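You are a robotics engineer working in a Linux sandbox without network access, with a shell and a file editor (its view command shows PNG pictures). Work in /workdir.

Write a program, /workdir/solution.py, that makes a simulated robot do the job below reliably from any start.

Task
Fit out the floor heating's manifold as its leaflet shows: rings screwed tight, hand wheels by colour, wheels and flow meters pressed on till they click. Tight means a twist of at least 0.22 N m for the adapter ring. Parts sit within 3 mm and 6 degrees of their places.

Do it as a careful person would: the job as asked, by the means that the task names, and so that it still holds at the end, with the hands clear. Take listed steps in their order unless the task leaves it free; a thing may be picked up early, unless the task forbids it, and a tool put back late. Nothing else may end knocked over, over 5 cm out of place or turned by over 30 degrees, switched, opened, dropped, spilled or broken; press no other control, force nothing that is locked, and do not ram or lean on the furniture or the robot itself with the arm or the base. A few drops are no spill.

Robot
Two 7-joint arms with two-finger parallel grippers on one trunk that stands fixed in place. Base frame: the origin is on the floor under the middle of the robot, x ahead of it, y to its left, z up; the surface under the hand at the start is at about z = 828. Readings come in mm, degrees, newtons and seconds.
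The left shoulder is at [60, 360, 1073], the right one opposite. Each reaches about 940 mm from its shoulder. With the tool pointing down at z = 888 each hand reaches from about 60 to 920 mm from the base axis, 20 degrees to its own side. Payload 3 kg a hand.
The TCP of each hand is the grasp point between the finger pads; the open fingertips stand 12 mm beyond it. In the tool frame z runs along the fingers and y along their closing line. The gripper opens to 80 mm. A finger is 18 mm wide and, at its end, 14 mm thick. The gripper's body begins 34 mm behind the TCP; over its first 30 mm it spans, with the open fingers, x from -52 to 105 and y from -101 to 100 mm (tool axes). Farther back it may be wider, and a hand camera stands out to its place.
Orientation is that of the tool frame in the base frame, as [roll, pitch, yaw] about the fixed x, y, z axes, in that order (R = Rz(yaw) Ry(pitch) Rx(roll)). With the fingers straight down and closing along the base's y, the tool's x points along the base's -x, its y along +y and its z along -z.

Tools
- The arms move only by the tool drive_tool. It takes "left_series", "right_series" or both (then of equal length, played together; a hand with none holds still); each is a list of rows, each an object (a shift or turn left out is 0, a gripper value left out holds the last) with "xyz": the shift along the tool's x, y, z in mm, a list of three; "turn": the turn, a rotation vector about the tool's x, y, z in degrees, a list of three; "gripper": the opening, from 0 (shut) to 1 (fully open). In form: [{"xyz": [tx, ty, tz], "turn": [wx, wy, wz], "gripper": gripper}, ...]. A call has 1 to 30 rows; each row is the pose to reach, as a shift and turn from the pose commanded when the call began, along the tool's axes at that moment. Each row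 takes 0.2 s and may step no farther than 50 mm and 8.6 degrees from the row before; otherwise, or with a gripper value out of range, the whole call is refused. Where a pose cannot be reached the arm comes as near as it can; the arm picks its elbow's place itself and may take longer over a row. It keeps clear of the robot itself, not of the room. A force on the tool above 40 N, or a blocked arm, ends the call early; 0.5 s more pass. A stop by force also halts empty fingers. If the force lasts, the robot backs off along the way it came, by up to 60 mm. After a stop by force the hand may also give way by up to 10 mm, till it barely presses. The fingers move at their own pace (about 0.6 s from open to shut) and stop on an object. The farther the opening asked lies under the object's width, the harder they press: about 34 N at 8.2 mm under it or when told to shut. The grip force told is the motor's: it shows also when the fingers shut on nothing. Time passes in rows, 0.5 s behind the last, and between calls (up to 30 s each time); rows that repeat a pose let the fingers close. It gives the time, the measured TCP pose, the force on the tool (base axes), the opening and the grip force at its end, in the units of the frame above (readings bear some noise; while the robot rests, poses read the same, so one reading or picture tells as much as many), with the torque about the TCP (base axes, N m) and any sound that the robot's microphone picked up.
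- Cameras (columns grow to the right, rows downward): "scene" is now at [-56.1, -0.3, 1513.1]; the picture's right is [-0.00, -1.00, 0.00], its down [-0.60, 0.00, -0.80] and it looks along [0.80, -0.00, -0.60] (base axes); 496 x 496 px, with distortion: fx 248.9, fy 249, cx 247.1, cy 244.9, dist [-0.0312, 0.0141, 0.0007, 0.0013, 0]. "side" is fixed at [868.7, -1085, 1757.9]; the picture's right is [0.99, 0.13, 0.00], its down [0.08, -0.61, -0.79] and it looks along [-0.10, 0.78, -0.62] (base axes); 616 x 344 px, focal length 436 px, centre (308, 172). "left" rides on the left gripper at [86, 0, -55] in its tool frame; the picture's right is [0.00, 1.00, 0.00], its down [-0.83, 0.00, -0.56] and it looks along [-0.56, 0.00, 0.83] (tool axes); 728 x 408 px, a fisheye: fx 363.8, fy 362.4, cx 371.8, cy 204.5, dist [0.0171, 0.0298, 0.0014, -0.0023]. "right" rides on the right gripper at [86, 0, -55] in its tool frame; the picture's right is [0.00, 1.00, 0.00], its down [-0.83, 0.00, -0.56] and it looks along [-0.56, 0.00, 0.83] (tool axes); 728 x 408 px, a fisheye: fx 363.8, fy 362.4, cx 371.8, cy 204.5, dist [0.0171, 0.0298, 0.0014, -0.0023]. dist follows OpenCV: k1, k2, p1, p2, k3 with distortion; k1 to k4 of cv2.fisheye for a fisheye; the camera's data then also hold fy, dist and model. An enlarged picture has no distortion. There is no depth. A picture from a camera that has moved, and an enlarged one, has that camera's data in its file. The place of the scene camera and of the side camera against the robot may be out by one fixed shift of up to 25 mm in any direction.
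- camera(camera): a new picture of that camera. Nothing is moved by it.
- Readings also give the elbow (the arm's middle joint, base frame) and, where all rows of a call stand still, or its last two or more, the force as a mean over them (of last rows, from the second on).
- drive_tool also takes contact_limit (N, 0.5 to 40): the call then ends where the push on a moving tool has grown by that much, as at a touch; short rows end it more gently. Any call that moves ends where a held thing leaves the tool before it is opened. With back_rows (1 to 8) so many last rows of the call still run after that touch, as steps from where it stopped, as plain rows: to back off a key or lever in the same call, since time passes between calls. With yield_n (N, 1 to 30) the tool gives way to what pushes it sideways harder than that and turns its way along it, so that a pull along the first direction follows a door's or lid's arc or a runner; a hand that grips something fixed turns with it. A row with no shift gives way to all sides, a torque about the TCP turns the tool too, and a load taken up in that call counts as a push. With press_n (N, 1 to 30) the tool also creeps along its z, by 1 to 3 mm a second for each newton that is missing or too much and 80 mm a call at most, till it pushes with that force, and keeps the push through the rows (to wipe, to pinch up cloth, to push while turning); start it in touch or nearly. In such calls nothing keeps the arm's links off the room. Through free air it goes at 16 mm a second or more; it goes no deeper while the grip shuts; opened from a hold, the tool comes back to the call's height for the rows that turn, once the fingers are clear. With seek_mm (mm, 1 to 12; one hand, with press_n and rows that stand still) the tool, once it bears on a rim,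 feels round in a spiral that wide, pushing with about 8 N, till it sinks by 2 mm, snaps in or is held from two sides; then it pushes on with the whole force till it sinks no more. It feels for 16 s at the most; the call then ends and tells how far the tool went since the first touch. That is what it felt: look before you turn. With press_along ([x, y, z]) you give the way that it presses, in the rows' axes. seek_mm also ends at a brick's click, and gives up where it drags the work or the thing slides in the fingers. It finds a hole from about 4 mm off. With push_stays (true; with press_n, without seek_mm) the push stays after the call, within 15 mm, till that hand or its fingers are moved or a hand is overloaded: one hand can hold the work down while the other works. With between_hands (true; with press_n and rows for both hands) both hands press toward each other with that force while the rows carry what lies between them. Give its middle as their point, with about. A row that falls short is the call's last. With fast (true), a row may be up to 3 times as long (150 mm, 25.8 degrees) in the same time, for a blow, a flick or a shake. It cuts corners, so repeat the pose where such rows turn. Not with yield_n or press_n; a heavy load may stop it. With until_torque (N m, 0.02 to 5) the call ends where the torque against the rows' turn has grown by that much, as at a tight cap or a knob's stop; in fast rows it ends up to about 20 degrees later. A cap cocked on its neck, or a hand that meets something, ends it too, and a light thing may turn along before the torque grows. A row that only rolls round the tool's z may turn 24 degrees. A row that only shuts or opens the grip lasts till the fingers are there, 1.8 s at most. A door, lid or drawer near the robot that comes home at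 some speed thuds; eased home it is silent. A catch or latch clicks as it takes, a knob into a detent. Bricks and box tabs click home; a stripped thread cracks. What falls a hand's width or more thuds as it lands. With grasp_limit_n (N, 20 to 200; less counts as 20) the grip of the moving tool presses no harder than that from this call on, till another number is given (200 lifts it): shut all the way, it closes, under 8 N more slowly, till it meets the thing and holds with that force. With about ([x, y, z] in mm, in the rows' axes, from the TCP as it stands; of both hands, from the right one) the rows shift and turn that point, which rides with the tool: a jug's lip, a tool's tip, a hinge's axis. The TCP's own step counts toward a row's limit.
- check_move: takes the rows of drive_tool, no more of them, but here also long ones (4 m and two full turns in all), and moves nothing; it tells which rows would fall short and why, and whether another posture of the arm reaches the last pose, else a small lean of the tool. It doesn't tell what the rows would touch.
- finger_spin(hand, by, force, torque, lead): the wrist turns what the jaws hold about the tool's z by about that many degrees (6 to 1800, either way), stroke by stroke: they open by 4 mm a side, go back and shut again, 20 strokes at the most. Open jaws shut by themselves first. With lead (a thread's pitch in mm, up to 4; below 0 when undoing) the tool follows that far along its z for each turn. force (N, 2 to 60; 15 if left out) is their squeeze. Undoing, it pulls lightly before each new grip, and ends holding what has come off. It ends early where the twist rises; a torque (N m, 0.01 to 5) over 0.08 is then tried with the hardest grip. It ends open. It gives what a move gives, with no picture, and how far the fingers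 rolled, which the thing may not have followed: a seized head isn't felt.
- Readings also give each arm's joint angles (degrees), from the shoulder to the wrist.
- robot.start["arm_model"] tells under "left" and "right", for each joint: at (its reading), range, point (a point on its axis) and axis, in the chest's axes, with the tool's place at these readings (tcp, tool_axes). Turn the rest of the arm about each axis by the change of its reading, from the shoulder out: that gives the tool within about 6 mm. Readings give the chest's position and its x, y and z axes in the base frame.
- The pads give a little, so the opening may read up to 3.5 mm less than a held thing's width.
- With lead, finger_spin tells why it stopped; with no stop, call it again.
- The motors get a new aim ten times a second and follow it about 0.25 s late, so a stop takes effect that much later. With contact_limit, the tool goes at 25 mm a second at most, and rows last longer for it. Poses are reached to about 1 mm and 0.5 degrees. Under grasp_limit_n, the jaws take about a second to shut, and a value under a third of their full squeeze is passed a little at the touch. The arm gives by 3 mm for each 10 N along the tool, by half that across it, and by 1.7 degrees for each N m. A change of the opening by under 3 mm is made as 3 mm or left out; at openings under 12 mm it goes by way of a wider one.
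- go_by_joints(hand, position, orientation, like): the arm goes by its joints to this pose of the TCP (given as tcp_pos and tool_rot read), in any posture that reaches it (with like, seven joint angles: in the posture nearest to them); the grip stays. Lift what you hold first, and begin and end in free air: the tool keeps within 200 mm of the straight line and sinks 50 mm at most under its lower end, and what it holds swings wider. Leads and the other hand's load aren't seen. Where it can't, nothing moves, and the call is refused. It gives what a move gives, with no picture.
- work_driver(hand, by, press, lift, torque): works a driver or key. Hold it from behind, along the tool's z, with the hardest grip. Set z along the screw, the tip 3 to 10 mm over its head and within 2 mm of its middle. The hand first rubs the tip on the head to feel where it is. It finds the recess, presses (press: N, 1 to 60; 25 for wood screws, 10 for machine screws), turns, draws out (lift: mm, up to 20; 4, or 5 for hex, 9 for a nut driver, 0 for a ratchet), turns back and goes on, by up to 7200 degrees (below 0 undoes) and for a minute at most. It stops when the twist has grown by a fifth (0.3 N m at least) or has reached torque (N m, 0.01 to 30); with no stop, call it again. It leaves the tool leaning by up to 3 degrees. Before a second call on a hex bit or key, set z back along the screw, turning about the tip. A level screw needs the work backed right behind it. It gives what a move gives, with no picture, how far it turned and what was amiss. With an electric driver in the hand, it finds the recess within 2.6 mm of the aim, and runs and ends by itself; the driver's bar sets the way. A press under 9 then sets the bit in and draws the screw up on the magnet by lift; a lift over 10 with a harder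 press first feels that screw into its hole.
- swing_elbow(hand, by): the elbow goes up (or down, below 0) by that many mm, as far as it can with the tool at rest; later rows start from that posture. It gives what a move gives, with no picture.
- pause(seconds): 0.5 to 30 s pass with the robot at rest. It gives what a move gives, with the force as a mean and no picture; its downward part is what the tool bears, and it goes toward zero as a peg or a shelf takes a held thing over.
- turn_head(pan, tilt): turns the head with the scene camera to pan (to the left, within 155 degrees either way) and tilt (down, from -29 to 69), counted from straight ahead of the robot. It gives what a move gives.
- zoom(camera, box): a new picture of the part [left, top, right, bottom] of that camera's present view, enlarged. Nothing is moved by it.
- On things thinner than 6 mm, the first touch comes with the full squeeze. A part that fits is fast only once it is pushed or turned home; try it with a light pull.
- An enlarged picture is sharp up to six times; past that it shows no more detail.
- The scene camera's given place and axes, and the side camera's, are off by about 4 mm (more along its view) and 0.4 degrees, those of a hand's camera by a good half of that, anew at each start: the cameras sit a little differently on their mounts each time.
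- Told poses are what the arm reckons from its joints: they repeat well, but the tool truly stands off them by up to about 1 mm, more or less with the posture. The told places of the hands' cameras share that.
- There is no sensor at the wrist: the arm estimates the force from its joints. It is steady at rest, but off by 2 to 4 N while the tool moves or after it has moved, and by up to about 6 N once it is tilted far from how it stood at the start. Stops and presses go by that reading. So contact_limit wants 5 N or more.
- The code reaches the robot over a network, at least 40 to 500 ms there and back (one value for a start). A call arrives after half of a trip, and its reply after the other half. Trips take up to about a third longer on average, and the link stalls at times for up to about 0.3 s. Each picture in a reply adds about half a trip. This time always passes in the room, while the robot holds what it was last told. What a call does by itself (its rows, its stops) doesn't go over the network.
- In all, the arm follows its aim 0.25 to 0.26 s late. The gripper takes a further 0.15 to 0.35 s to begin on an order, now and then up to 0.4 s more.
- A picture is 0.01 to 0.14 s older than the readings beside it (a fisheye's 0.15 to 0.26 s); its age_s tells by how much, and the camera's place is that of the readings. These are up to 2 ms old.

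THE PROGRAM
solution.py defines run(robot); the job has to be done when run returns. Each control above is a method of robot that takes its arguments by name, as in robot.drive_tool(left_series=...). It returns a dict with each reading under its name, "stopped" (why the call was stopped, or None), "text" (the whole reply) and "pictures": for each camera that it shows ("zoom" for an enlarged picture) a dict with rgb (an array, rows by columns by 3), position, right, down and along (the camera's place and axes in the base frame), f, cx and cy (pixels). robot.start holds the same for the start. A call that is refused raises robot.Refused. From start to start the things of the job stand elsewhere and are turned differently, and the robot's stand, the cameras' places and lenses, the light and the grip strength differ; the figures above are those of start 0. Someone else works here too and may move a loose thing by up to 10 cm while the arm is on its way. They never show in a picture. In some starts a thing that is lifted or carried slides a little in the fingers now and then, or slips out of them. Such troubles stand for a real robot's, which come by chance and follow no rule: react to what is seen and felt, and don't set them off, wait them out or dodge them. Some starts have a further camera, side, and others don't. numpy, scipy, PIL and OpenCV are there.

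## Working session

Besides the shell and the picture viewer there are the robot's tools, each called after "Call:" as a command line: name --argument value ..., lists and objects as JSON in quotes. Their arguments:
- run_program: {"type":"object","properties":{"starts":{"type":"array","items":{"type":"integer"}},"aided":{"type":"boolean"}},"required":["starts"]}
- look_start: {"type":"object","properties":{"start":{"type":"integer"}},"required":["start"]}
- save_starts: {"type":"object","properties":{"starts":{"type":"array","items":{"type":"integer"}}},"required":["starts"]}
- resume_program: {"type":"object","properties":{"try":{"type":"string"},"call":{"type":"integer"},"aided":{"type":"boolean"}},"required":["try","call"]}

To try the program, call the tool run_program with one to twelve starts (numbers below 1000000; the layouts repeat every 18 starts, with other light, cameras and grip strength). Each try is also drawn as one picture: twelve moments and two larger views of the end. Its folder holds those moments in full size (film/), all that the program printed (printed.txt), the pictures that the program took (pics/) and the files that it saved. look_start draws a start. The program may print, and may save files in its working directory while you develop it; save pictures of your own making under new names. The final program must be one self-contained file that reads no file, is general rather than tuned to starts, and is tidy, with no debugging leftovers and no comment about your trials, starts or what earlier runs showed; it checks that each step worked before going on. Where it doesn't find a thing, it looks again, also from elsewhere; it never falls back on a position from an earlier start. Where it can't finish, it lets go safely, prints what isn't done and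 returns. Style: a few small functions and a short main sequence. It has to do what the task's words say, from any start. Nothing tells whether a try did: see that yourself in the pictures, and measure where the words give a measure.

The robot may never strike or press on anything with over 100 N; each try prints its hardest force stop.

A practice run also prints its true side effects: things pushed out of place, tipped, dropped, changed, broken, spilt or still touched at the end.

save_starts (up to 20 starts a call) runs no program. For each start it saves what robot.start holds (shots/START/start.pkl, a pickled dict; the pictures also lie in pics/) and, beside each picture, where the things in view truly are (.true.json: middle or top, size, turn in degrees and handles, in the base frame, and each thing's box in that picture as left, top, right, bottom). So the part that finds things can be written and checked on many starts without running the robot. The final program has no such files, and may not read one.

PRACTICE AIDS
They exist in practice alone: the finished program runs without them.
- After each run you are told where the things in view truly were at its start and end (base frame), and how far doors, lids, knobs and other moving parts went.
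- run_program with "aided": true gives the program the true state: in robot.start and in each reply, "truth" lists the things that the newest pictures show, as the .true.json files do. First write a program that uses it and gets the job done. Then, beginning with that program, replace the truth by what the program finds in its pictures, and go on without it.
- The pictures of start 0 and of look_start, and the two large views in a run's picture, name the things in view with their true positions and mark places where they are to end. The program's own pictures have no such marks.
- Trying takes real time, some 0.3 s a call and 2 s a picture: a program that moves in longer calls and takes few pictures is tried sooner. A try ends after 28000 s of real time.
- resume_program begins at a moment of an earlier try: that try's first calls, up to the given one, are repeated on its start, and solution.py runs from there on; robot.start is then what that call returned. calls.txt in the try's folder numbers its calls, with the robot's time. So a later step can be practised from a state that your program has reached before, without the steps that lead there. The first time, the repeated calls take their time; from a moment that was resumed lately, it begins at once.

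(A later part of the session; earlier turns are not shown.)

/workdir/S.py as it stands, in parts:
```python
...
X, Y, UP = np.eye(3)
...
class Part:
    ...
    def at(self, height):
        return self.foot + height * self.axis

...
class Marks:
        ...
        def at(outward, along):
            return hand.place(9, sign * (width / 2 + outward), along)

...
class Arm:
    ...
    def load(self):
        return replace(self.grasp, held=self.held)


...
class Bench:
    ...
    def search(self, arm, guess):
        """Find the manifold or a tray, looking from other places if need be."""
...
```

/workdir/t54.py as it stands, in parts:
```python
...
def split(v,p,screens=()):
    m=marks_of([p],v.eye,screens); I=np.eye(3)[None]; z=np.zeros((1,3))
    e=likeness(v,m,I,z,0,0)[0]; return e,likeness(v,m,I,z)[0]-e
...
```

Call:
run_program --starts '[108,109,112,115,116,119,120,123]' --aided true

```text
start 108: the program ran to its end; ended at 1828 s after 1137 calls; force stops 2, the hardest at 41 N; side effects: none; picture: runs/042_start108/film.png
truly, at the start (base frame, mm): heating manifold middle [711.0, -13.0, 868.0], turned -91.0 degrees; valve insert middle [662.0, 281.0, 852.0], turned 93.0 degrees; valve insert middle [724.0, 333.0, 852.0], turned -8.0 degrees; valve insert middle [746.0, 276.0, 852.0], turned 138.0 degrees; valve insert middle [656.0, 356.0, 852.0], turned 167.0 degrees; adapter ring middle [606.0, 396.0, 840.0], turned -87.0 degrees; red hand wheel middle [626.0, -242.0, 852.0], turned 3.0 degrees; flow meter middle [707.0, -403.0, 863.0], turned -98.0 degrees; adapter ring middle [610.0, 332.0, 840.0], turned -87.0 degrees; yellow hand wheel middle [720.0, -340.0, 852.0], turned -98.0 degrees; flow meter middle [727.0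, -457.0, 844.0], turned -114.0 degrees; adapter ring middle [613.0, 268.0, 840.0], turned -87.0 degrees; green hand wheel middle [604.0, -333.0, 852.0], turned -81.0 degrees; flow meter middle [659.0, -389.0, 844.0], turned 113.0 degrees; adapter ring middle [641.0, 211.0, 840.0], turned -2.0 degrees; blue hand wheel middle [731.0, -267.0, 852.0], turned -98.0 degrees
truly, at the end (base frame, mm): heating manifold middle [710.0, -13.0, 868.0], turned -92.0 degrees; valve insert middle [751.0, -45.0, 908.0], turned 73.0 degrees; valve insert middle [749.0, -108.0, 908.0], turned -30.0 degrees; valve insert middle [737.0, 69.0, 840.0], turned 50.0 degrees; valve insert middle [753.0, 17.0, 908.0], turned -165.0 degrees; adapter ring middle [753.0, 16.0, 908.0], turned -109.0 degrees; red hand wheel middle [756.0, 78.0, 927.0], turned 179.0 degrees; flow meter middle [707.0, -403.0, 863.0], turned -98.0 degrees; adapter ring middle [710.0, -34.0, 836.0], turned 97.0 degrees; yellow hand wheel middle [753.0, 16.0, 927.0], turned -94.0 degrees; flow meter middle [725.0, -456.0, 844.0], turned -166.0 degrees; adapter ring middle [749.0, -108.0, 908.0], turned -122.0 degrees; green hand wheel middle [751.0, -46.0, 927.0], turned -39.0 degrees; flow meter middle [657.0, -390.0, 844.0], turned 167.0 degrees; adapter ring middle [751.0, -46.0, 908.0], turned 14.0 degrees; blue hand wheel middle [749.0, -108.0, 927.0], turned -56.0 degrees
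GAVE UP 6 no valve insert is to be found
real 2855 cpu 166 sim 1828.0

start 109: the program ran to its end; ended at 1607 s after 927 calls; force stops 0; side effects: mf ring1 on the floor; picture: runs/042_start109/film.png
truly, at the start (base frame, mm): heating manifold middle [701.0, 22.0, 868.0], turned -92.0 degrees; valve insert middle [721.0, 345.0, 852.0], turned -85.0 degrees; valve insert middle [784.0, 423.0, 852.0], turned 34.0 degrees; valve insert middle [724.0, 291.0, 852.0], turned 83.0 degrees; valve insert middle [808.0, 280.0, 852.0], turned -153.0 degrees; adapter ring middle [673.0, 443.0, 840.0], turned -87.0 degrees; red hand wheel middle [665.0, -208.0, 852.0], turned 123.0 degrees; flow meter middle [741.0, -319.0, 844.0], turned 70.0 degrees; adapter ring middle [676.0, 380.0, 840.0], turned -87.0 degrees; yellow hand wheel middle [756.0, -271.0, 852.0], turned -85.0 degrees; flow meter middle [697.0, -393.0, 844.0], turned -175.0 degrees; adapter ring middle [679.0, 316.0, 840.0], turned -87.0 degrees; green hand wheel middle [652.0, -280.0, 852.0], turned -85.0 degrees; flow meter middle [688.0, -342.0, 863.0], turned -85.0 degrees; adapter ring middle [682.0, 252.0, 840.0], turned -87.0 degrees; blue hand wheel middle [734.0, -198.0, 852.0], turned 8.0 degrees
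truly, at the end (base frame, mm): heating manifold middle [701.0, 22.0, 868.0], turned -92.0 degrees; valve insert middle [740.0, -72.0, 908.0], turned -105.0 degrees; valve insert middle [745.0, 114.0, 908.0], turned 66.0 degrees; valve insert middle [742.0, -10.0, 908.0], turned 60.0 degrees; valve insert middle [744.0, 52.0, 908.0], turned 178.0 degrees; adapter ring middle [744.0, 52.0, 908.0], turned -167.0 degrees; red hand wheel middle [665.0, -209.0, 852.0], turned 123.0 degrees; flow meter middle [742.0, -320.0, 844.0], turned 69.0 degrees; adapter ring middle [613.0, 1.0, 8.0], turned 108.0 degrees; yellow hand wheel middle [744.0, 52.0, 927.0], turned 48.0 degrees; flow meter middle [697.0, -394.0, 844.0], turned -179.0 degrees; adapter ring middle [740.0, -72.0, 908.0], turned -126.0 degrees; green hand wheel middle [705.0, 18.0, 893.0], turned 157.0 degrees; flow meter middle [688.0, -343.0, 863.0], turned -85.0 degrees; adapter ring middle [742.0, -10.0, 908.0], turned -70.0 degrees; blue hand wheel middle [740.0, -72.0, 927.0], turned 137.0 degrees
GAVE UP 10 no adapter ring is to be found
GAVE UP 17 the green hand wheel has slipped out of the fingers
real 2152 cpu 210 sim 1607.2

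start 112: the program ran to its end; ended at 1826 s after 942 calls; force stops 0; side effects: mf yellow on the floor; mf blue is still touched; picture: runs/042_start112/film.png
truly, at the start (base frame, mm): heating manifold middle [698.0, 78.0, 868.0], turned -90.0 degrees; valve insert middle [738.0, 453.0, 852.0], turned 51.0 degrees; valve insert middle [673.0, 406.0, 852.0], turned -31.0 degrees; valve insert middle [751.0, 317.0, 852.0], turned 59.0 degrees; valve insert middle [712.0, 294.0, 852.0], turned -90.0 degrees; adapter ring middle [661.0, 480.0, 840.0], turned -62.0 degrees; red hand wheel middle [615.0, -146.0, 852.0], turned -90.0 degrees; flow meter middle [747.0, -302.0, 844.0], turned -11.0 degrees; adapter ring middle [618.0, 421.0, 840.0], turned -90.0 degrees; yellow hand wheel middle [718.0, -220.0, 852.0], turned -90.0 degrees; flow meter middle [716.0, -349.0, 844.0], turned 65.0 degrees; adapter ring middle [619.0, 357.0, 840.0], turned -90.0 degrees; green hand wheel middle [614.0, -219.0, 852.0], turned -90.0 degrees; flow meter middle [586.0, -278.0, 844.0], turned 116.0 degrees; adapter ring middle [656.0, 296.0, 840.0], turned -179.0 degrees; blue hand wheel middle [719.0, -147.0, 852.0], turned -90.0 degrees
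truly, at the end (base frame, mm): heating manifold middle [698.0, 78.0, 868.0], turned -90.0 degrees; valve insert middle [716.0, 149.0, 840.0], turned -132.0 degrees; valve insert middle [739.0, 47.0, 908.0], turned -52.0 degrees; valve insert middle [739.0, -15.0, 908.0], turned 39.0 degrees; valve insert middle [740.0, 109.0, 908.0], turned -101.0 degrees; adapter ring middle [740.0, 109.0, 908.0], turned -151.0 degrees; red hand wheel middle [614.0, -145.0, 852.0], turned -91.0 degrees; flow meter middle [747.0, -302.0, 844.0], turned -12.0 degrees; adapter ring middle [740.0, 47.0, 908.0], turned -135.0 degrees; yellow hand wheel middle [-424.0, 235.0, 22.0], turned 55.0 degrees; flow meter middle [716.0, -349.0, 844.0], turned 65.0 degrees; adapter ring middle [740.0, -15.0, 908.0], turned -133.0 degrees; green hand wheel middle [740.0, 47.0, 927.0], turned -132.0 degrees; flow meter middle [586.0, -278.0, 844.0], turned 115.0 degrees; adapter ring middle [692.0, 136.0, 846.0], turned 83.0 degrees; blue hand wheel middle [633.0, -240.0, 1018.0], turned -172.0 degrees
GAVE UP 6 no valve insert is to be found
GAVE UP 10 no adapter ring is to be found
GAVE UP 16 no yellow hand wheel is to be found
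GAVE UP 18 the right hand finds no room to lay the blue hand wheel down
real 2255 cpu 168 sim 1825.0

start 115: the program ran to its end; ended at 1820 s after 1062 calls; force stops 0; side effects: mf yellow on the floor; picture: runs/042_start115/film.png
truly, at the start (base frame, mm): heating manifold middle [616.0, -21.0, 868.0], turned -80.0 degrees; valve insert middle [688.0, 262.0, 852.0], turned -35.0 degrees; valve insert middle [646.0, 331.0, 852.0], turned -156.0 degrees; valve insert middle [615.0, 385.0, 852.0], turned -105.0 degrees; valve insert middle [629.0, 269.0, 852.0], turned -134.0 degrees; adapter ring middle [567.0, 395.0, 840.0], turned -85.0 degrees; red hand wheel middle [547.0, -247.0, 852.0], turned -89.0 degrees; flow meter middle [650.0, -382.0, 863.0], turned -89.0 degrees; adapter ring middle [573.0, 332.0, 840.0], turned -85.0 degrees; yellow hand wheel middle [653.0, -317.0, 852.0], turned -89.0 degrees; flow meter middle [597.0, -455.0, 863.0], turned -95.0 degrees; adapter ring middle [576.0, 278.0, 840.0], turned 102.0 degrees; green hand wheel middle [549.0, -320.0, 852.0], turned -89.0 degrees; flow meter middle [581.0, -384.0, 863.0], turned -89.0 degrees; adapter ring middle [578.0, 198.0, 840.0], turned -75.0 degrees; blue hand wheel middle [616.0, -235.0, 852.0], turned -90.0 degrees
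truly, at the end (base frame, mm): heating manifold middle [614.0, -20.0, 868.0], turned -80.0 degrees; valve insert middle [661.0, -44.0, 908.0], turned -61.0 degrees; valve insert middle [651.0, 17.0, 908.0], turned -132.0 degrees; valve insert middle [672.0, -105.0, 908.0], turned -125.0 degrees; valve insert middle [623.0, 49.0, 840.0], turned -66.0 degrees; adapter ring middle [651.0, 17.0, 908.0], turned -61.0 degrees; red hand wheel middle [547.0, -247.0, 852.0], turned -89.0 degrees; flow meter middle [651.0, -382.0, 863.0], turned -89.0 degrees; adapter ring middle [565.0, 42.0, 891.0], turned 98.0 degrees; yellow hand wheel middle [502.0, 590.0, 20.0], turned 107.0 degrees; flow meter middle [597.0, -455.0, 863.0], turned -95.0 degrees; adapter ring middle [671.0, -105.0, 908.0], turned 123.0 degrees; green hand wheel middle [661.0, -44.0, 927.0], turned -43.0 degrees; flow meter middle [581.0, -384.0, 863.0], turned -89.0 degrees; adapter ring middle [661.0, -44.0, 908.0], turned 17.0 degrees; blue hand wheel middle [671.0, -105.0, 927.0], turned 13.0 degrees
GAVE UP 6 the left hand did not get there: None
GAVE UP 10 no adapter ring is to be found
GAVE UP 16 no yellow hand wheel is to be found
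real 2268 cpu 166 sim 1819.2

start 116: the program ran to its end; ended at 1802 s after 1012 calls; force stops 0; side effects: mf ring3 on the floor; picture: runs/042_start116/film.png
truly, at the start (base frame, mm): heating manifold middle [805.0, 80.0, 868.0], turned -91.0 degrees; valve insert middle [844.0, 519.0, 852.0], turned -68.0 degrees; valve insert middle [841.0, 457.0, 852.0], turned -146.0 degrees; valve insert middle [758.0, 494.0, 852.0], turned 166.0 degrees; valve insert middle [834.0, 320.0, 852.0], turned 155.0 degrees; adapter ring middle [711.0, 497.0, 840.0], turned -90.0 degrees; red hand wheel middle [699.0, -154.0, 852.0], turned -5.0 degrees; flow meter middle [813.0, -294.0, 863.0], turned -92.0 degrees; adapter ring middle [710.0, 433.0, 840.0], turned -90.0 degrees; yellow hand wheel middle [819.0, -229.0, 852.0], turned -92.0 degrees; flow meter middle [830.0, -350.0, 844.0], turned -161.0 degrees; adapter ring middle [710.0, 369.0, 840.0], turned -90.0 degrees; green hand wheel middle [745.0, -231.0, 852.0], turned -44.0 degrees; flow meter middle [685.0, -252.0, 844.0], turned 44.0 degrees; adapter ring middle [710.0, 305.0, 840.0], turned -90.0 degrees; blue hand wheel middle [782.0, -146.0, 852.0], turned -74.0 degrees
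truly, at the end (base frame, mm): heating manifold middle [764.0, 81.0, 868.0], turned -91.0 degrees; valve insert middle [806.0, 111.0, 908.0], turned -55.0 degrees; valve insert middle [772.0, 144.0, 840.0], turned 119.0 degrees; valve insert middle [805.0, 48.0, 908.0], turned 96.0 degrees; valve insert middle [804.0, -13.0, 908.0], turned 136.0 degrees; adapter ring middle [805.0, 49.0, 908.0], turned 159.0 degrees; red hand wheel middle [699.0, -154.0, 852.0], turned -5.0 degrees; flow meter middle [813.0, -294.0, 863.0], turned -92.0 degrees; adapter ring middle [804.0, -13.0, 908.0], turned -129.0 degrees; yellow hand wheel middle [807.0, 111.0, 927.0], turned -60.0 degrees; flow meter middle [830.0, -350.0, 844.0], turned -161.0 degrees; adapter ring middle [807.0, 111.0, 908.0], turned -151.0 degrees; green hand wheel middle [805.0, 49.0, 927.0], turned -156.0 degrees; flow meter middle [685.0, -252.0, 844.0], turned 45.0 degrees; adapter ring middle [394.0, 135.0, 8.0], turned -129.0 degrees; blue hand wheel middle [804.0, -13.0, 927.0], turned -151.0 degrees
GAVE UP 6 no valve insert is to be found
GAVE UP 10 no adapter ring is to be found
real 2282 cpu 185 sim 1801.5

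start 119: the program ran to its end; ended at 1366 s after 879 calls; force stops 0; side effects: none; picture: runs/042_start119/film.png
truly, at the start (base frame, mm): heating manifold middle [664.0, -57.0, 868.0], turned -91.0 degrees; valve insert middle [690.0, 301.0, 852.0], turned 26.0 degrees; valve insert middle [668.0, 241.0, 852.0], turned -143.0 degrees; valve insert middle [742.0, 140.0, 852.0], turned 160.0 degrees; valve insert middle [673.0, 147.0, 852.0], turned -150.0 degrees; adapter ring middle [619.0, 346.0, 840.0], turned -90.0 degrees; red hand wheel middle [605.0, -301.0, 852.0], turned 45.0 degrees; flow meter middle [719.0, -453.0, 863.0], turned -91.0 degrees; adapter ring middle [619.0, 282.0, 840.0], turned -90.0 degrees; yellow hand wheel middle [724.0, -388.0, 852.0], turned -91.0 degrees; flow meter middle [670.0, -508.0, 863.0], turned 61.0 degrees; adapter ring middle [600.0, 228.0, 840.0], turned 65.0 degrees; green hand wheel middle [647.0, -381.0, 852.0], turned -3.0 degrees; flow meter middle [627.0, -434.0, 844.0], turned 152.0 degrees; adapter ring middle [622.0, 164.0, 840.0], turned -173.0 degrees; blue hand wheel middle [726.0, -315.0, 852.0], turned -91.0 degrees
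truly, at the end (base frame, mm): heating manifold middle [663.0, -58.0, 868.0], turned -91.0 degrees; valve insert middle [707.0, 35.0, 908.0], turned 80.0 degrees; valve insert middle [706.0, -28.0, 908.0], turned 106.0 degrees; valve insert middle [704.0, -89.0, 908.0], turned 128.0 degrees; valve insert middle [703.0, -152.0, 908.0], turned -179.0 degrees; adapter ring middle [706.0, -28.0, 908.0], turned 164.0 degrees; red hand wheel middle [604.0, -301.0, 852.0], turned 44.0 degrees; flow meter middle [719.0, -453.0, 863.0], turned -91.0 degrees; adapter ring middle [705.0, -90.0, 908.0], turned -132.0 degrees; yellow hand wheel middle [706.0, -28.0, 927.0], turned -108.0 degrees; flow meter middle [670.0, -508.0, 863.0], turned 61.0 degrees; adapter ring middle [703.0, -152.0, 908.0], turned 14.0 degrees; green hand wheel middle [705.0, -90.0, 927.0], turned 135.0 degrees; flow meter middle [627.0, -434.0, 844.0], turned 153.0 degrees; adapter ring middle [671.0, 20.0, 836.0], turned 56.0 degrees; blue hand wheel middle [665.0, -102.0, 848.0], turned 3.0 degrees
GAVE UP 10 no adapter ring is to be found
GAVE UP 18 no blue hand wheel is to be found
real 1821 cpu 134 sim 1366.0

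start 120: the program ran to its end; ended at 2139 s after 1193 calls; force stops 0; side effects: none; picture: runs/042_start120/film.png
truly, at the start (base frame, mm): heating manifold middle [789.0, -10.0, 868.0], turned -92.0 degrees; valve insert middle [797.0, 314.0, 852.0], turned 161.0 degrees; valve insert middle [770.0, 366.0, 852.0], turned -25.0 degrees; valve insert middle [824.0, 364.0, 852.0], turned 148.0 degrees; valve insert middle [827.0, 187.0, 852.0], turned -77.0 degrees; adapter ring middle [719.0, 396.0, 840.0], turned -90.0 degrees; red hand wheel middle [729.0, -260.0, 852.0], turned 124.0 degrees; flow meter middle [845.0, -412.0, 844.0], turned 92.0 degrees; adapter ring middle [719.0, 332.0, 840.0], turned -90.0 degrees; yellow hand wheel middle [811.0, -322.0, 852.0], turned -88.0 degrees; flow meter middle [763.0, -450.0, 863.0], turned 84.0 degrees; adapter ring middle [719.0, 268.0, 840.0], turned -90.0 degrees; green hand wheel middle [707.0, -327.0, 852.0], turned -88.0 degrees; flow meter middle [740.0, -390.0, 863.0], turned -88.0 degrees; adapter ring middle [719.0, 204.0, 840.0], turned -90.0 degrees; blue hand wheel middle [808.0, -249.0, 852.0], turned -88.0 degrees
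truly, at the end (base frame, mm): heating manifold middle [751.0, -10.0, 868.0], turned -94.0 degrees; valve insert middle [791.0, -44.0, 908.0], turned 142.0 degrees; valve insert middle [707.0, 263.0, 856.0], turned -48.0 degrees; valve insert middle [787.0, -106.0, 908.0], turned 117.0 degrees; valve insert middle [795.0, 17.0, 908.0], turned -110.0 degrees; adapter ring middle [787.0, -106.0, 908.0], turned 130.0 degrees; red hand wheel middle [799.0, 79.0, 927.0], turned 114.0 degrees; flow meter middle [846.0, -412.0, 844.0], turned 54.0 degrees; adapter ring middle [760.0, 48.0, 836.0], turned -30.0 degrees; yellow hand wheel middle [795.0, 18.0, 927.0], turned -72.0 degrees; flow meter middle [763.0, -450.0, 863.0], turned 84.0 degrees; adapter ring middle [706.0, 262.0, 840.0], turned -110.0 degrees; green hand wheel middle [707.0, -327.0, 852.0], turned -88.0 degrees; flow meter middle [740.0, -390.0, 863.0], turned -88.0 degrees; adapter ring middle [795.0, 18.0, 908.0], turned -85.0 degrees; blue hand wheel middle [787.0, -106.0, 927.0], turned 174.0 degrees
GAVE UP 6 something is in the way of the left fingers
GAVE UP 8 no adapter ring is to be found
real 2956 cpu 360 sim 2138.7

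start 123: the program ran to its end; ended at 2044 s after 1085 calls; force stops 0; side effects: mf insert3 on the floor; picture: runs/042_start123/film.png
truly, at the start (base frame, mm): heating manifold middle [694.0, -82.0, 868.0], turned -87.0 degrees; valve insert middle [716.0, 350.0, 852.0], turned 66.0 degrees; valve insert middle [737.0, 125.0, 852.0], turned 68.0 degrees; valve insert middle [727.0, 227.0, 852.0], turned -92.0 degrees; valve insert middle [799.0, 250.0, 852.0], turned 14.0 degrees; adapter ring middle [654.0, 330.0, 840.0], turned -83.0 degrees; red hand wheel middle [648.0, -312.0, 852.0], turned -84.0 degrees; flow meter middle [762.0, -440.0, 863.0], turned -84.0 degrees; adapter ring middle [662.0, 267.0, 840.0], turned -83.0 degrees; yellow hand wheel middle [732.0, -382.0, 852.0], turned -92.0 degrees; flow meter middle [776.0, -505.0, 844.0], turned -174.0 degrees; adapter ring middle [651.0, 201.0, 840.0], turned -17.0 degrees; green hand wheel middle [656.0, -385.0, 852.0], turned -84.0 degrees; flow meter middle [635.0, -434.0, 844.0], turned 113.0 degrees; adapter ring middle [679.0, 140.0, 840.0], turned -83.0 degrees; blue hand wheel middle [713.0, -300.0, 852.0], turned 162.0 degrees
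truly, at the end (base frame, mm): heating manifold middle [694.0, -83.0, 868.0], turned -88.0 degrees; valve insert middle [734.0, -50.0, 908.0], turned 9.0 degrees; valve insert middle [737.0, -112.0, 908.0], turned 61.0 degrees; valve insert middle [740.0, -174.0, 908.0], turned -120.0 degrees; valve insert middle [531.0, 423.0, 12.0], turned -165.0 degrees; adapter ring middle [690.0, -4.0, 836.0], turned -109.0 degrees; red hand wheel middle [648.0, -312.0, 852.0], turned -84.0 degrees; flow meter middle [762.0, -440.0, 863.0], turned -84.0 degrees; adapter ring middle [740.0, -174.0, 908.0], turned -126.0 degrees; yellow hand wheel middle [704.0, -238.0, 856.0], turned -101.0 degrees; flow meter middle [776.0, -505.0, 844.0], turned 163.0 degrees; adapter ring middle [737.0, -112.0, 908.0], turned 167.0 degrees; green hand wheel middle [697.0, -95.0, 848.0], turned 52.0 degrees; flow meter middle [636.0, -434.0, 844.0], turned 6.0 degrees; adapter ring middle [734.0, -50.0, 908.0], turned -60.0 degrees; blue hand wheel middle [701.0, -165.0, 848.0], turned -42.0 degrees
GAVE UP 6 no valve insert is to be found
GAVE UP 10 no adapter ring is to be found
GAVE UP 16 no yellow hand wheel is to be found
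GAVE UP 17 no green hand wheel is to be found
GAVE UP 18 no blue hand wheel is to be found
real 2520 cpu 288 sim 2043.5
```

```bash
cd /workdir; cat > t69.py <<'E'
import glob,re,sys,ast,pickle,numpy as np
rows=[]
for d in sorted(glob.glob(f'runs/{sys.argv[1]}_start*')):
    c=pickle.load(open(sorted(glob.glob(d+'/ck_*.pkl'),key=lambda f:int(f.split('_')[-1][:-4]))[1],'rb')); o,ax=c['m']
    inj=None; before=[]
    for l in open(d+'/log.txt'):
        m=re.search(r'INJECT drop \[(.*?)\] -> \[(.*?)\] (\d+) (\d+)',l)
        if m: inj=(np.array(m[1].split(),float),np.array(m[2].split(),float),int(m[3]),int(m[4]),int(l[1:5])); T=None; tr=0
        if inj and 'TRUTH' in l and T is None: T=ast.literal_eval(l.split('TRUTH')[1].strip())
        if inj and 'TROUBLE' in l: tr+=1
        m=re.search(r'-- (done|GAVE UP) step (\d+)',l)
        if m and inj:
            a=(inj[1]-o)@ax; t=min(T,key=lambda t:np.linalg.norm(np.array(t[:2])-inj[1][:2])) if T else None
            b=(np.array(t[:3])-o)@ax if t else np.zeros(3)
            k=int(m[2]); rows.append(('ins' if k<7 else 'ring' if k<11 else 'wheel' if k<19 else 'met',abs(a[1]),f"{d[14:]}s{k}@{inj[4]} {inj[2]}/{inj[3]} drop({a[0]:.0f},{a[1]:.0f},{a[2]:.0f}) at({b[0]:.0f},{b[1]:.0f},{b[2]:.0f})t{t and t[3]} {'ok' if m[1]=='done' else 'FAIL'}{tr}")); inj=None
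for k,_,s in sorted(rows,key=lambda r:(r[0],-r[1])): print(k,s)
E
python3 t69.py 042
```

```text
ins 112s4@63 0/11 drop(-22,327,107) at(-22,328,24)t0 ok1
ins 119s4@68 1/12 drop(15,324,119) at(-1,299,24)t0 ok2
ins 119s6@164 3/8 drop(12,293,126) at(-38,293,16)t76 ok1
ins 120s6@193 7/10 drop(-47,274,155) at(-59,271,28)t89 FAIL9
ins 115s4@67 2/12 drop(69,272,127) at(66,283,24)t0 ok1
ins 109s6@144 11/20 drop(-4,268,133) at(-13,333,16)t78 ok1
ins 109s4@69 5/13 drop(28,216,151) at(25,178,12)t78 ok1
ins 123s4@68 6/12 drop(22,137,161) at(54,205,24)t0 ok1
ins 112s6@133 7/11 drop(-11,131,184) at(18,71,12)t78 FAIL9
ins 115s6@135 5/9 drop(1,130,177) at(20,68,12)t78 FAIL9
ins 108s4@71 5/11 drop(-2,124,162) at(7,74,12)t78 ok1
ins 116s4@97 8/13 drop(2,96,179) at(8,62,12)t78 ok1
ins 120s4@93 8/12 drop(-41,73,179) at(-101,25,12)t78 ok1
ring 120s10@598 5/20 drop(-79,338,100) at(-77,326,12)t180 ok2
ring 108s7@389 1/13 drop(-102,308,98) at(-105,279,12)t0 ok2
ring 119s8@272 1/11 drop(-51,302,98) at(-50,281,12)t0 ok1
ring 115s7@352 0/3 drop(14,301,117) at(15,302,12)t0 ok5
ring 109s7@209 0/12 drop(-30,294,85) at(-29,293,12)t0 ok1
ring 119s7@231 0/11 drop(-75,283,85) at(-74,283,12)t0 ok1
ring 112s7@357 0/11 drop(-78,280,85) at(-78,280,12)t0 ok1
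ring 120s9@551 4/9 drop(-62,276,126) at(-61,270,12)t0 ok1
ring 109s9@289 5/15 drop(-34,270,130) at(-32,255,12)t0 ok1
ring 123s8@418 4/13 drop(-19,262,129) at(-15,230,34)t24 ok1
ring 115s9@550 5/13 drop(4,243,139) at(3,237,12)t0 ok1
ring 112s8@397 3/12 drop(-70,241,118) at(-69,248,12)t0 ok1
ring 108s9@492 6/15 drop(-74,232,140) at(-69,218,12)t0 ok1
ring 120s7@278 3/12 drop(-51,229,119) at(-52,234,21)t136 ok3
ring 108s8@447 0/9 drop(-76,222,86) at(-76,222,12)t0 ok1
ring 108s10@538 0/8 drop(21,207,95) at(16,203,18)t158 ok2
ring 123s7@374 3/11 drop(-32,184,123) at(-39,227,19)t26 ok1
ring 116s7@437 5/11 drop(-40,101,152) at(-56,222,12)t0 ok1
ring 123s9@468 8/12 drop(-16,71,183) at(0,0,0)tNone ok1
ring 109s8@253 8/12 drop(-49,71,174) at(-88,-23,-820)t0 ok1
ring 119s9@316 5/8 drop(-30,59,185) at(6,78,8)t180 ok1
ring 112s9@439 6/9 drop(-28,51,188) at(-5,58,18)t90 ok1
ring 116s8@476 9/14 drop(-54,48,169) at(-120,-7,8)t0 ok1
ring 115s8@439 9/12 drop(-41,43,185) at(-40,70,64)t134 ok7
ring 116s9@525 0/6 drop(-121,-6,82) at(-120,-18,8)t0 ok1
wheel 119s16@623 0/3 drop(65,-330,130) at(59,-335,24)t0 ok1
wheel 108s16@1000 0/14 drop(17,-326,99) at(17,-326,24)t0 ok1
wheel 116s16@807 0/11 drop(59,-311,101) at(58,-310,24)t0 ok1
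wheel 120s16@1068 2/14 drop(78,-308,161) at(79,-307,24)t0 ok1
wheel 109s16@608 8/20 drop(63,-293,100) at(51,-295,24)t0 ok1
wheel 108s17@1052 1/10 drop(-89,-287,111) at(-91,-291,24)t0 ok1
wheel 115s17@959 0/12 drop(-120,-283,98) at(-119,-283,24)t0 ok1
wheel 112s17@841 4/13 drop(-76,-263,113) at(-79,-274,24)t0 ok1
wheel 108s18@1103 0/8 drop(27,-254,98) at(26,-254,24)t0 ok1
wheel 120s15@969 0/10 drop(-9,-250,100) at(-9,-251,24)t0 ok3
wheel 108s15@765 0/10 drop(-79,-231,99) at(-81,-232,24)t0 ok8
wheel 120s18@1116 1/8 drop(55,-206,116) at(42,-183,27)t24 ok4
wheel 119s17@672 5/14 drop(-15,-204,143) at(3,-183,22)t92 ok1
wheel 116s18@953 1/7 drop(9,-201,120) at(1,-169,22)t92 ok1
wheel 115s18@1006 1/12 drop(-37,-195,109) at(-38,-200,30)t17 ok1
wheel 112s18@893 1/7 drop(12,-195,120) at(5,-156,27)t71 FAIL9
wheel 116s17@857 4/9 drop(-30,-166,155) at(-18,-167,22)t98 ok1
wheel 123s16@769 4/11 drop(0,-163,146) at(1,-155,28)t70 FAIL9
wheel 109s18@798 5/10 drop(13,-156,197) at(-13,-191,34)t92 ok7
wheel 115s16@862 5/11 drop(-45,-130,157) at(-1,622,-808)t0 FAIL8
wheel 109s17@660 8/13 drop(-26,-109,176) at(2,-157,26)t156 FAIL9
wheel 123s17@865 8/12 drop(-36,-102,201) at(2,-12,20)t180 FAIL9
wheel 119s18@764 6/8 drop(-20,-75,205) at(2,-44,20)t180 FAIL9
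wheel 123s18@982 6/8 drop(-28,-60,205) at(2,-82,20)t180 FAIL9
wheel 112s16@731 10/13 drop(-38,-44,196) at(-1115,170,-806)t92 FAIL9
```

```bash
cd /workdir && cat opt.json; wc -l src/*.py; ls
```

```text
{"drops":"random","steps":[4,6,7,8,9,10,15,16,17,18],"until":18}
  262 src/1_base.py
  261 src/2_vision.py
  130 src/3_find.py
  246 src/4_arm.py
  296 src/5_plan.py
  424 src/6_job.py
 1619 total
S.py
__pycache__
build.py
chk.py
cstat.py
data
dev.py
e1.py
e10.py
e11.py
e12.py
e2.py
e3.py
e4.py
e5.py
e6.py
e7.py
e8.py
e9.py
ed.py
exp.py
fix.pkl
fix2.pkl
held.pkl
held_all.pkl
held_res0.pkl
held_res1.pkl
kin.py
lg.py
log.py
lying_all.pkl
mont.py
mot.py
o1.txt
o17a.txt
o17b.txt
o2.txt
o33a.txt
o33b.txt
obs.pkl
opt.json
pics
plane.py
res_insert.pkl
res_meter.pkl
res_ring.pkl
res_wheel.pkl
runs
sel.py
shots
solution.py
src
src_bak_035
src_bak_037
src_bak_039
start0
t1.py
t10.py
t11.py
t12.py
t13.py
t14.py
t15.py
t16.py
t17.py
t18.py
t19.py
t2.py
t20.py
t21.py
t22.py
t23.py
t24.py
t25.py
t26.py
t27.py
t28.py
t29.py
t3.py
t30.py
t31.py
t32.py
t33.py
t34.py
t35.py
t36.py
t37.py
t38.py
t39.py
t4.py
t40.py
t41.py
t42.py
t43.py
t44.py
t45.py
t46.py
t47.py
t48.py
t49.py
t5.py
t50.py
t51.py
t52.py
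t53.py
t54.py
t55.py
t6.py
t60.py
t61.py
t62.py
t63.py
t64.py
t65.py
t66.py
t67.py
t68.py
t69.py
t7.py
t8.py
t9.py
tab.py
top.py
trays.pkl
viz.py
```

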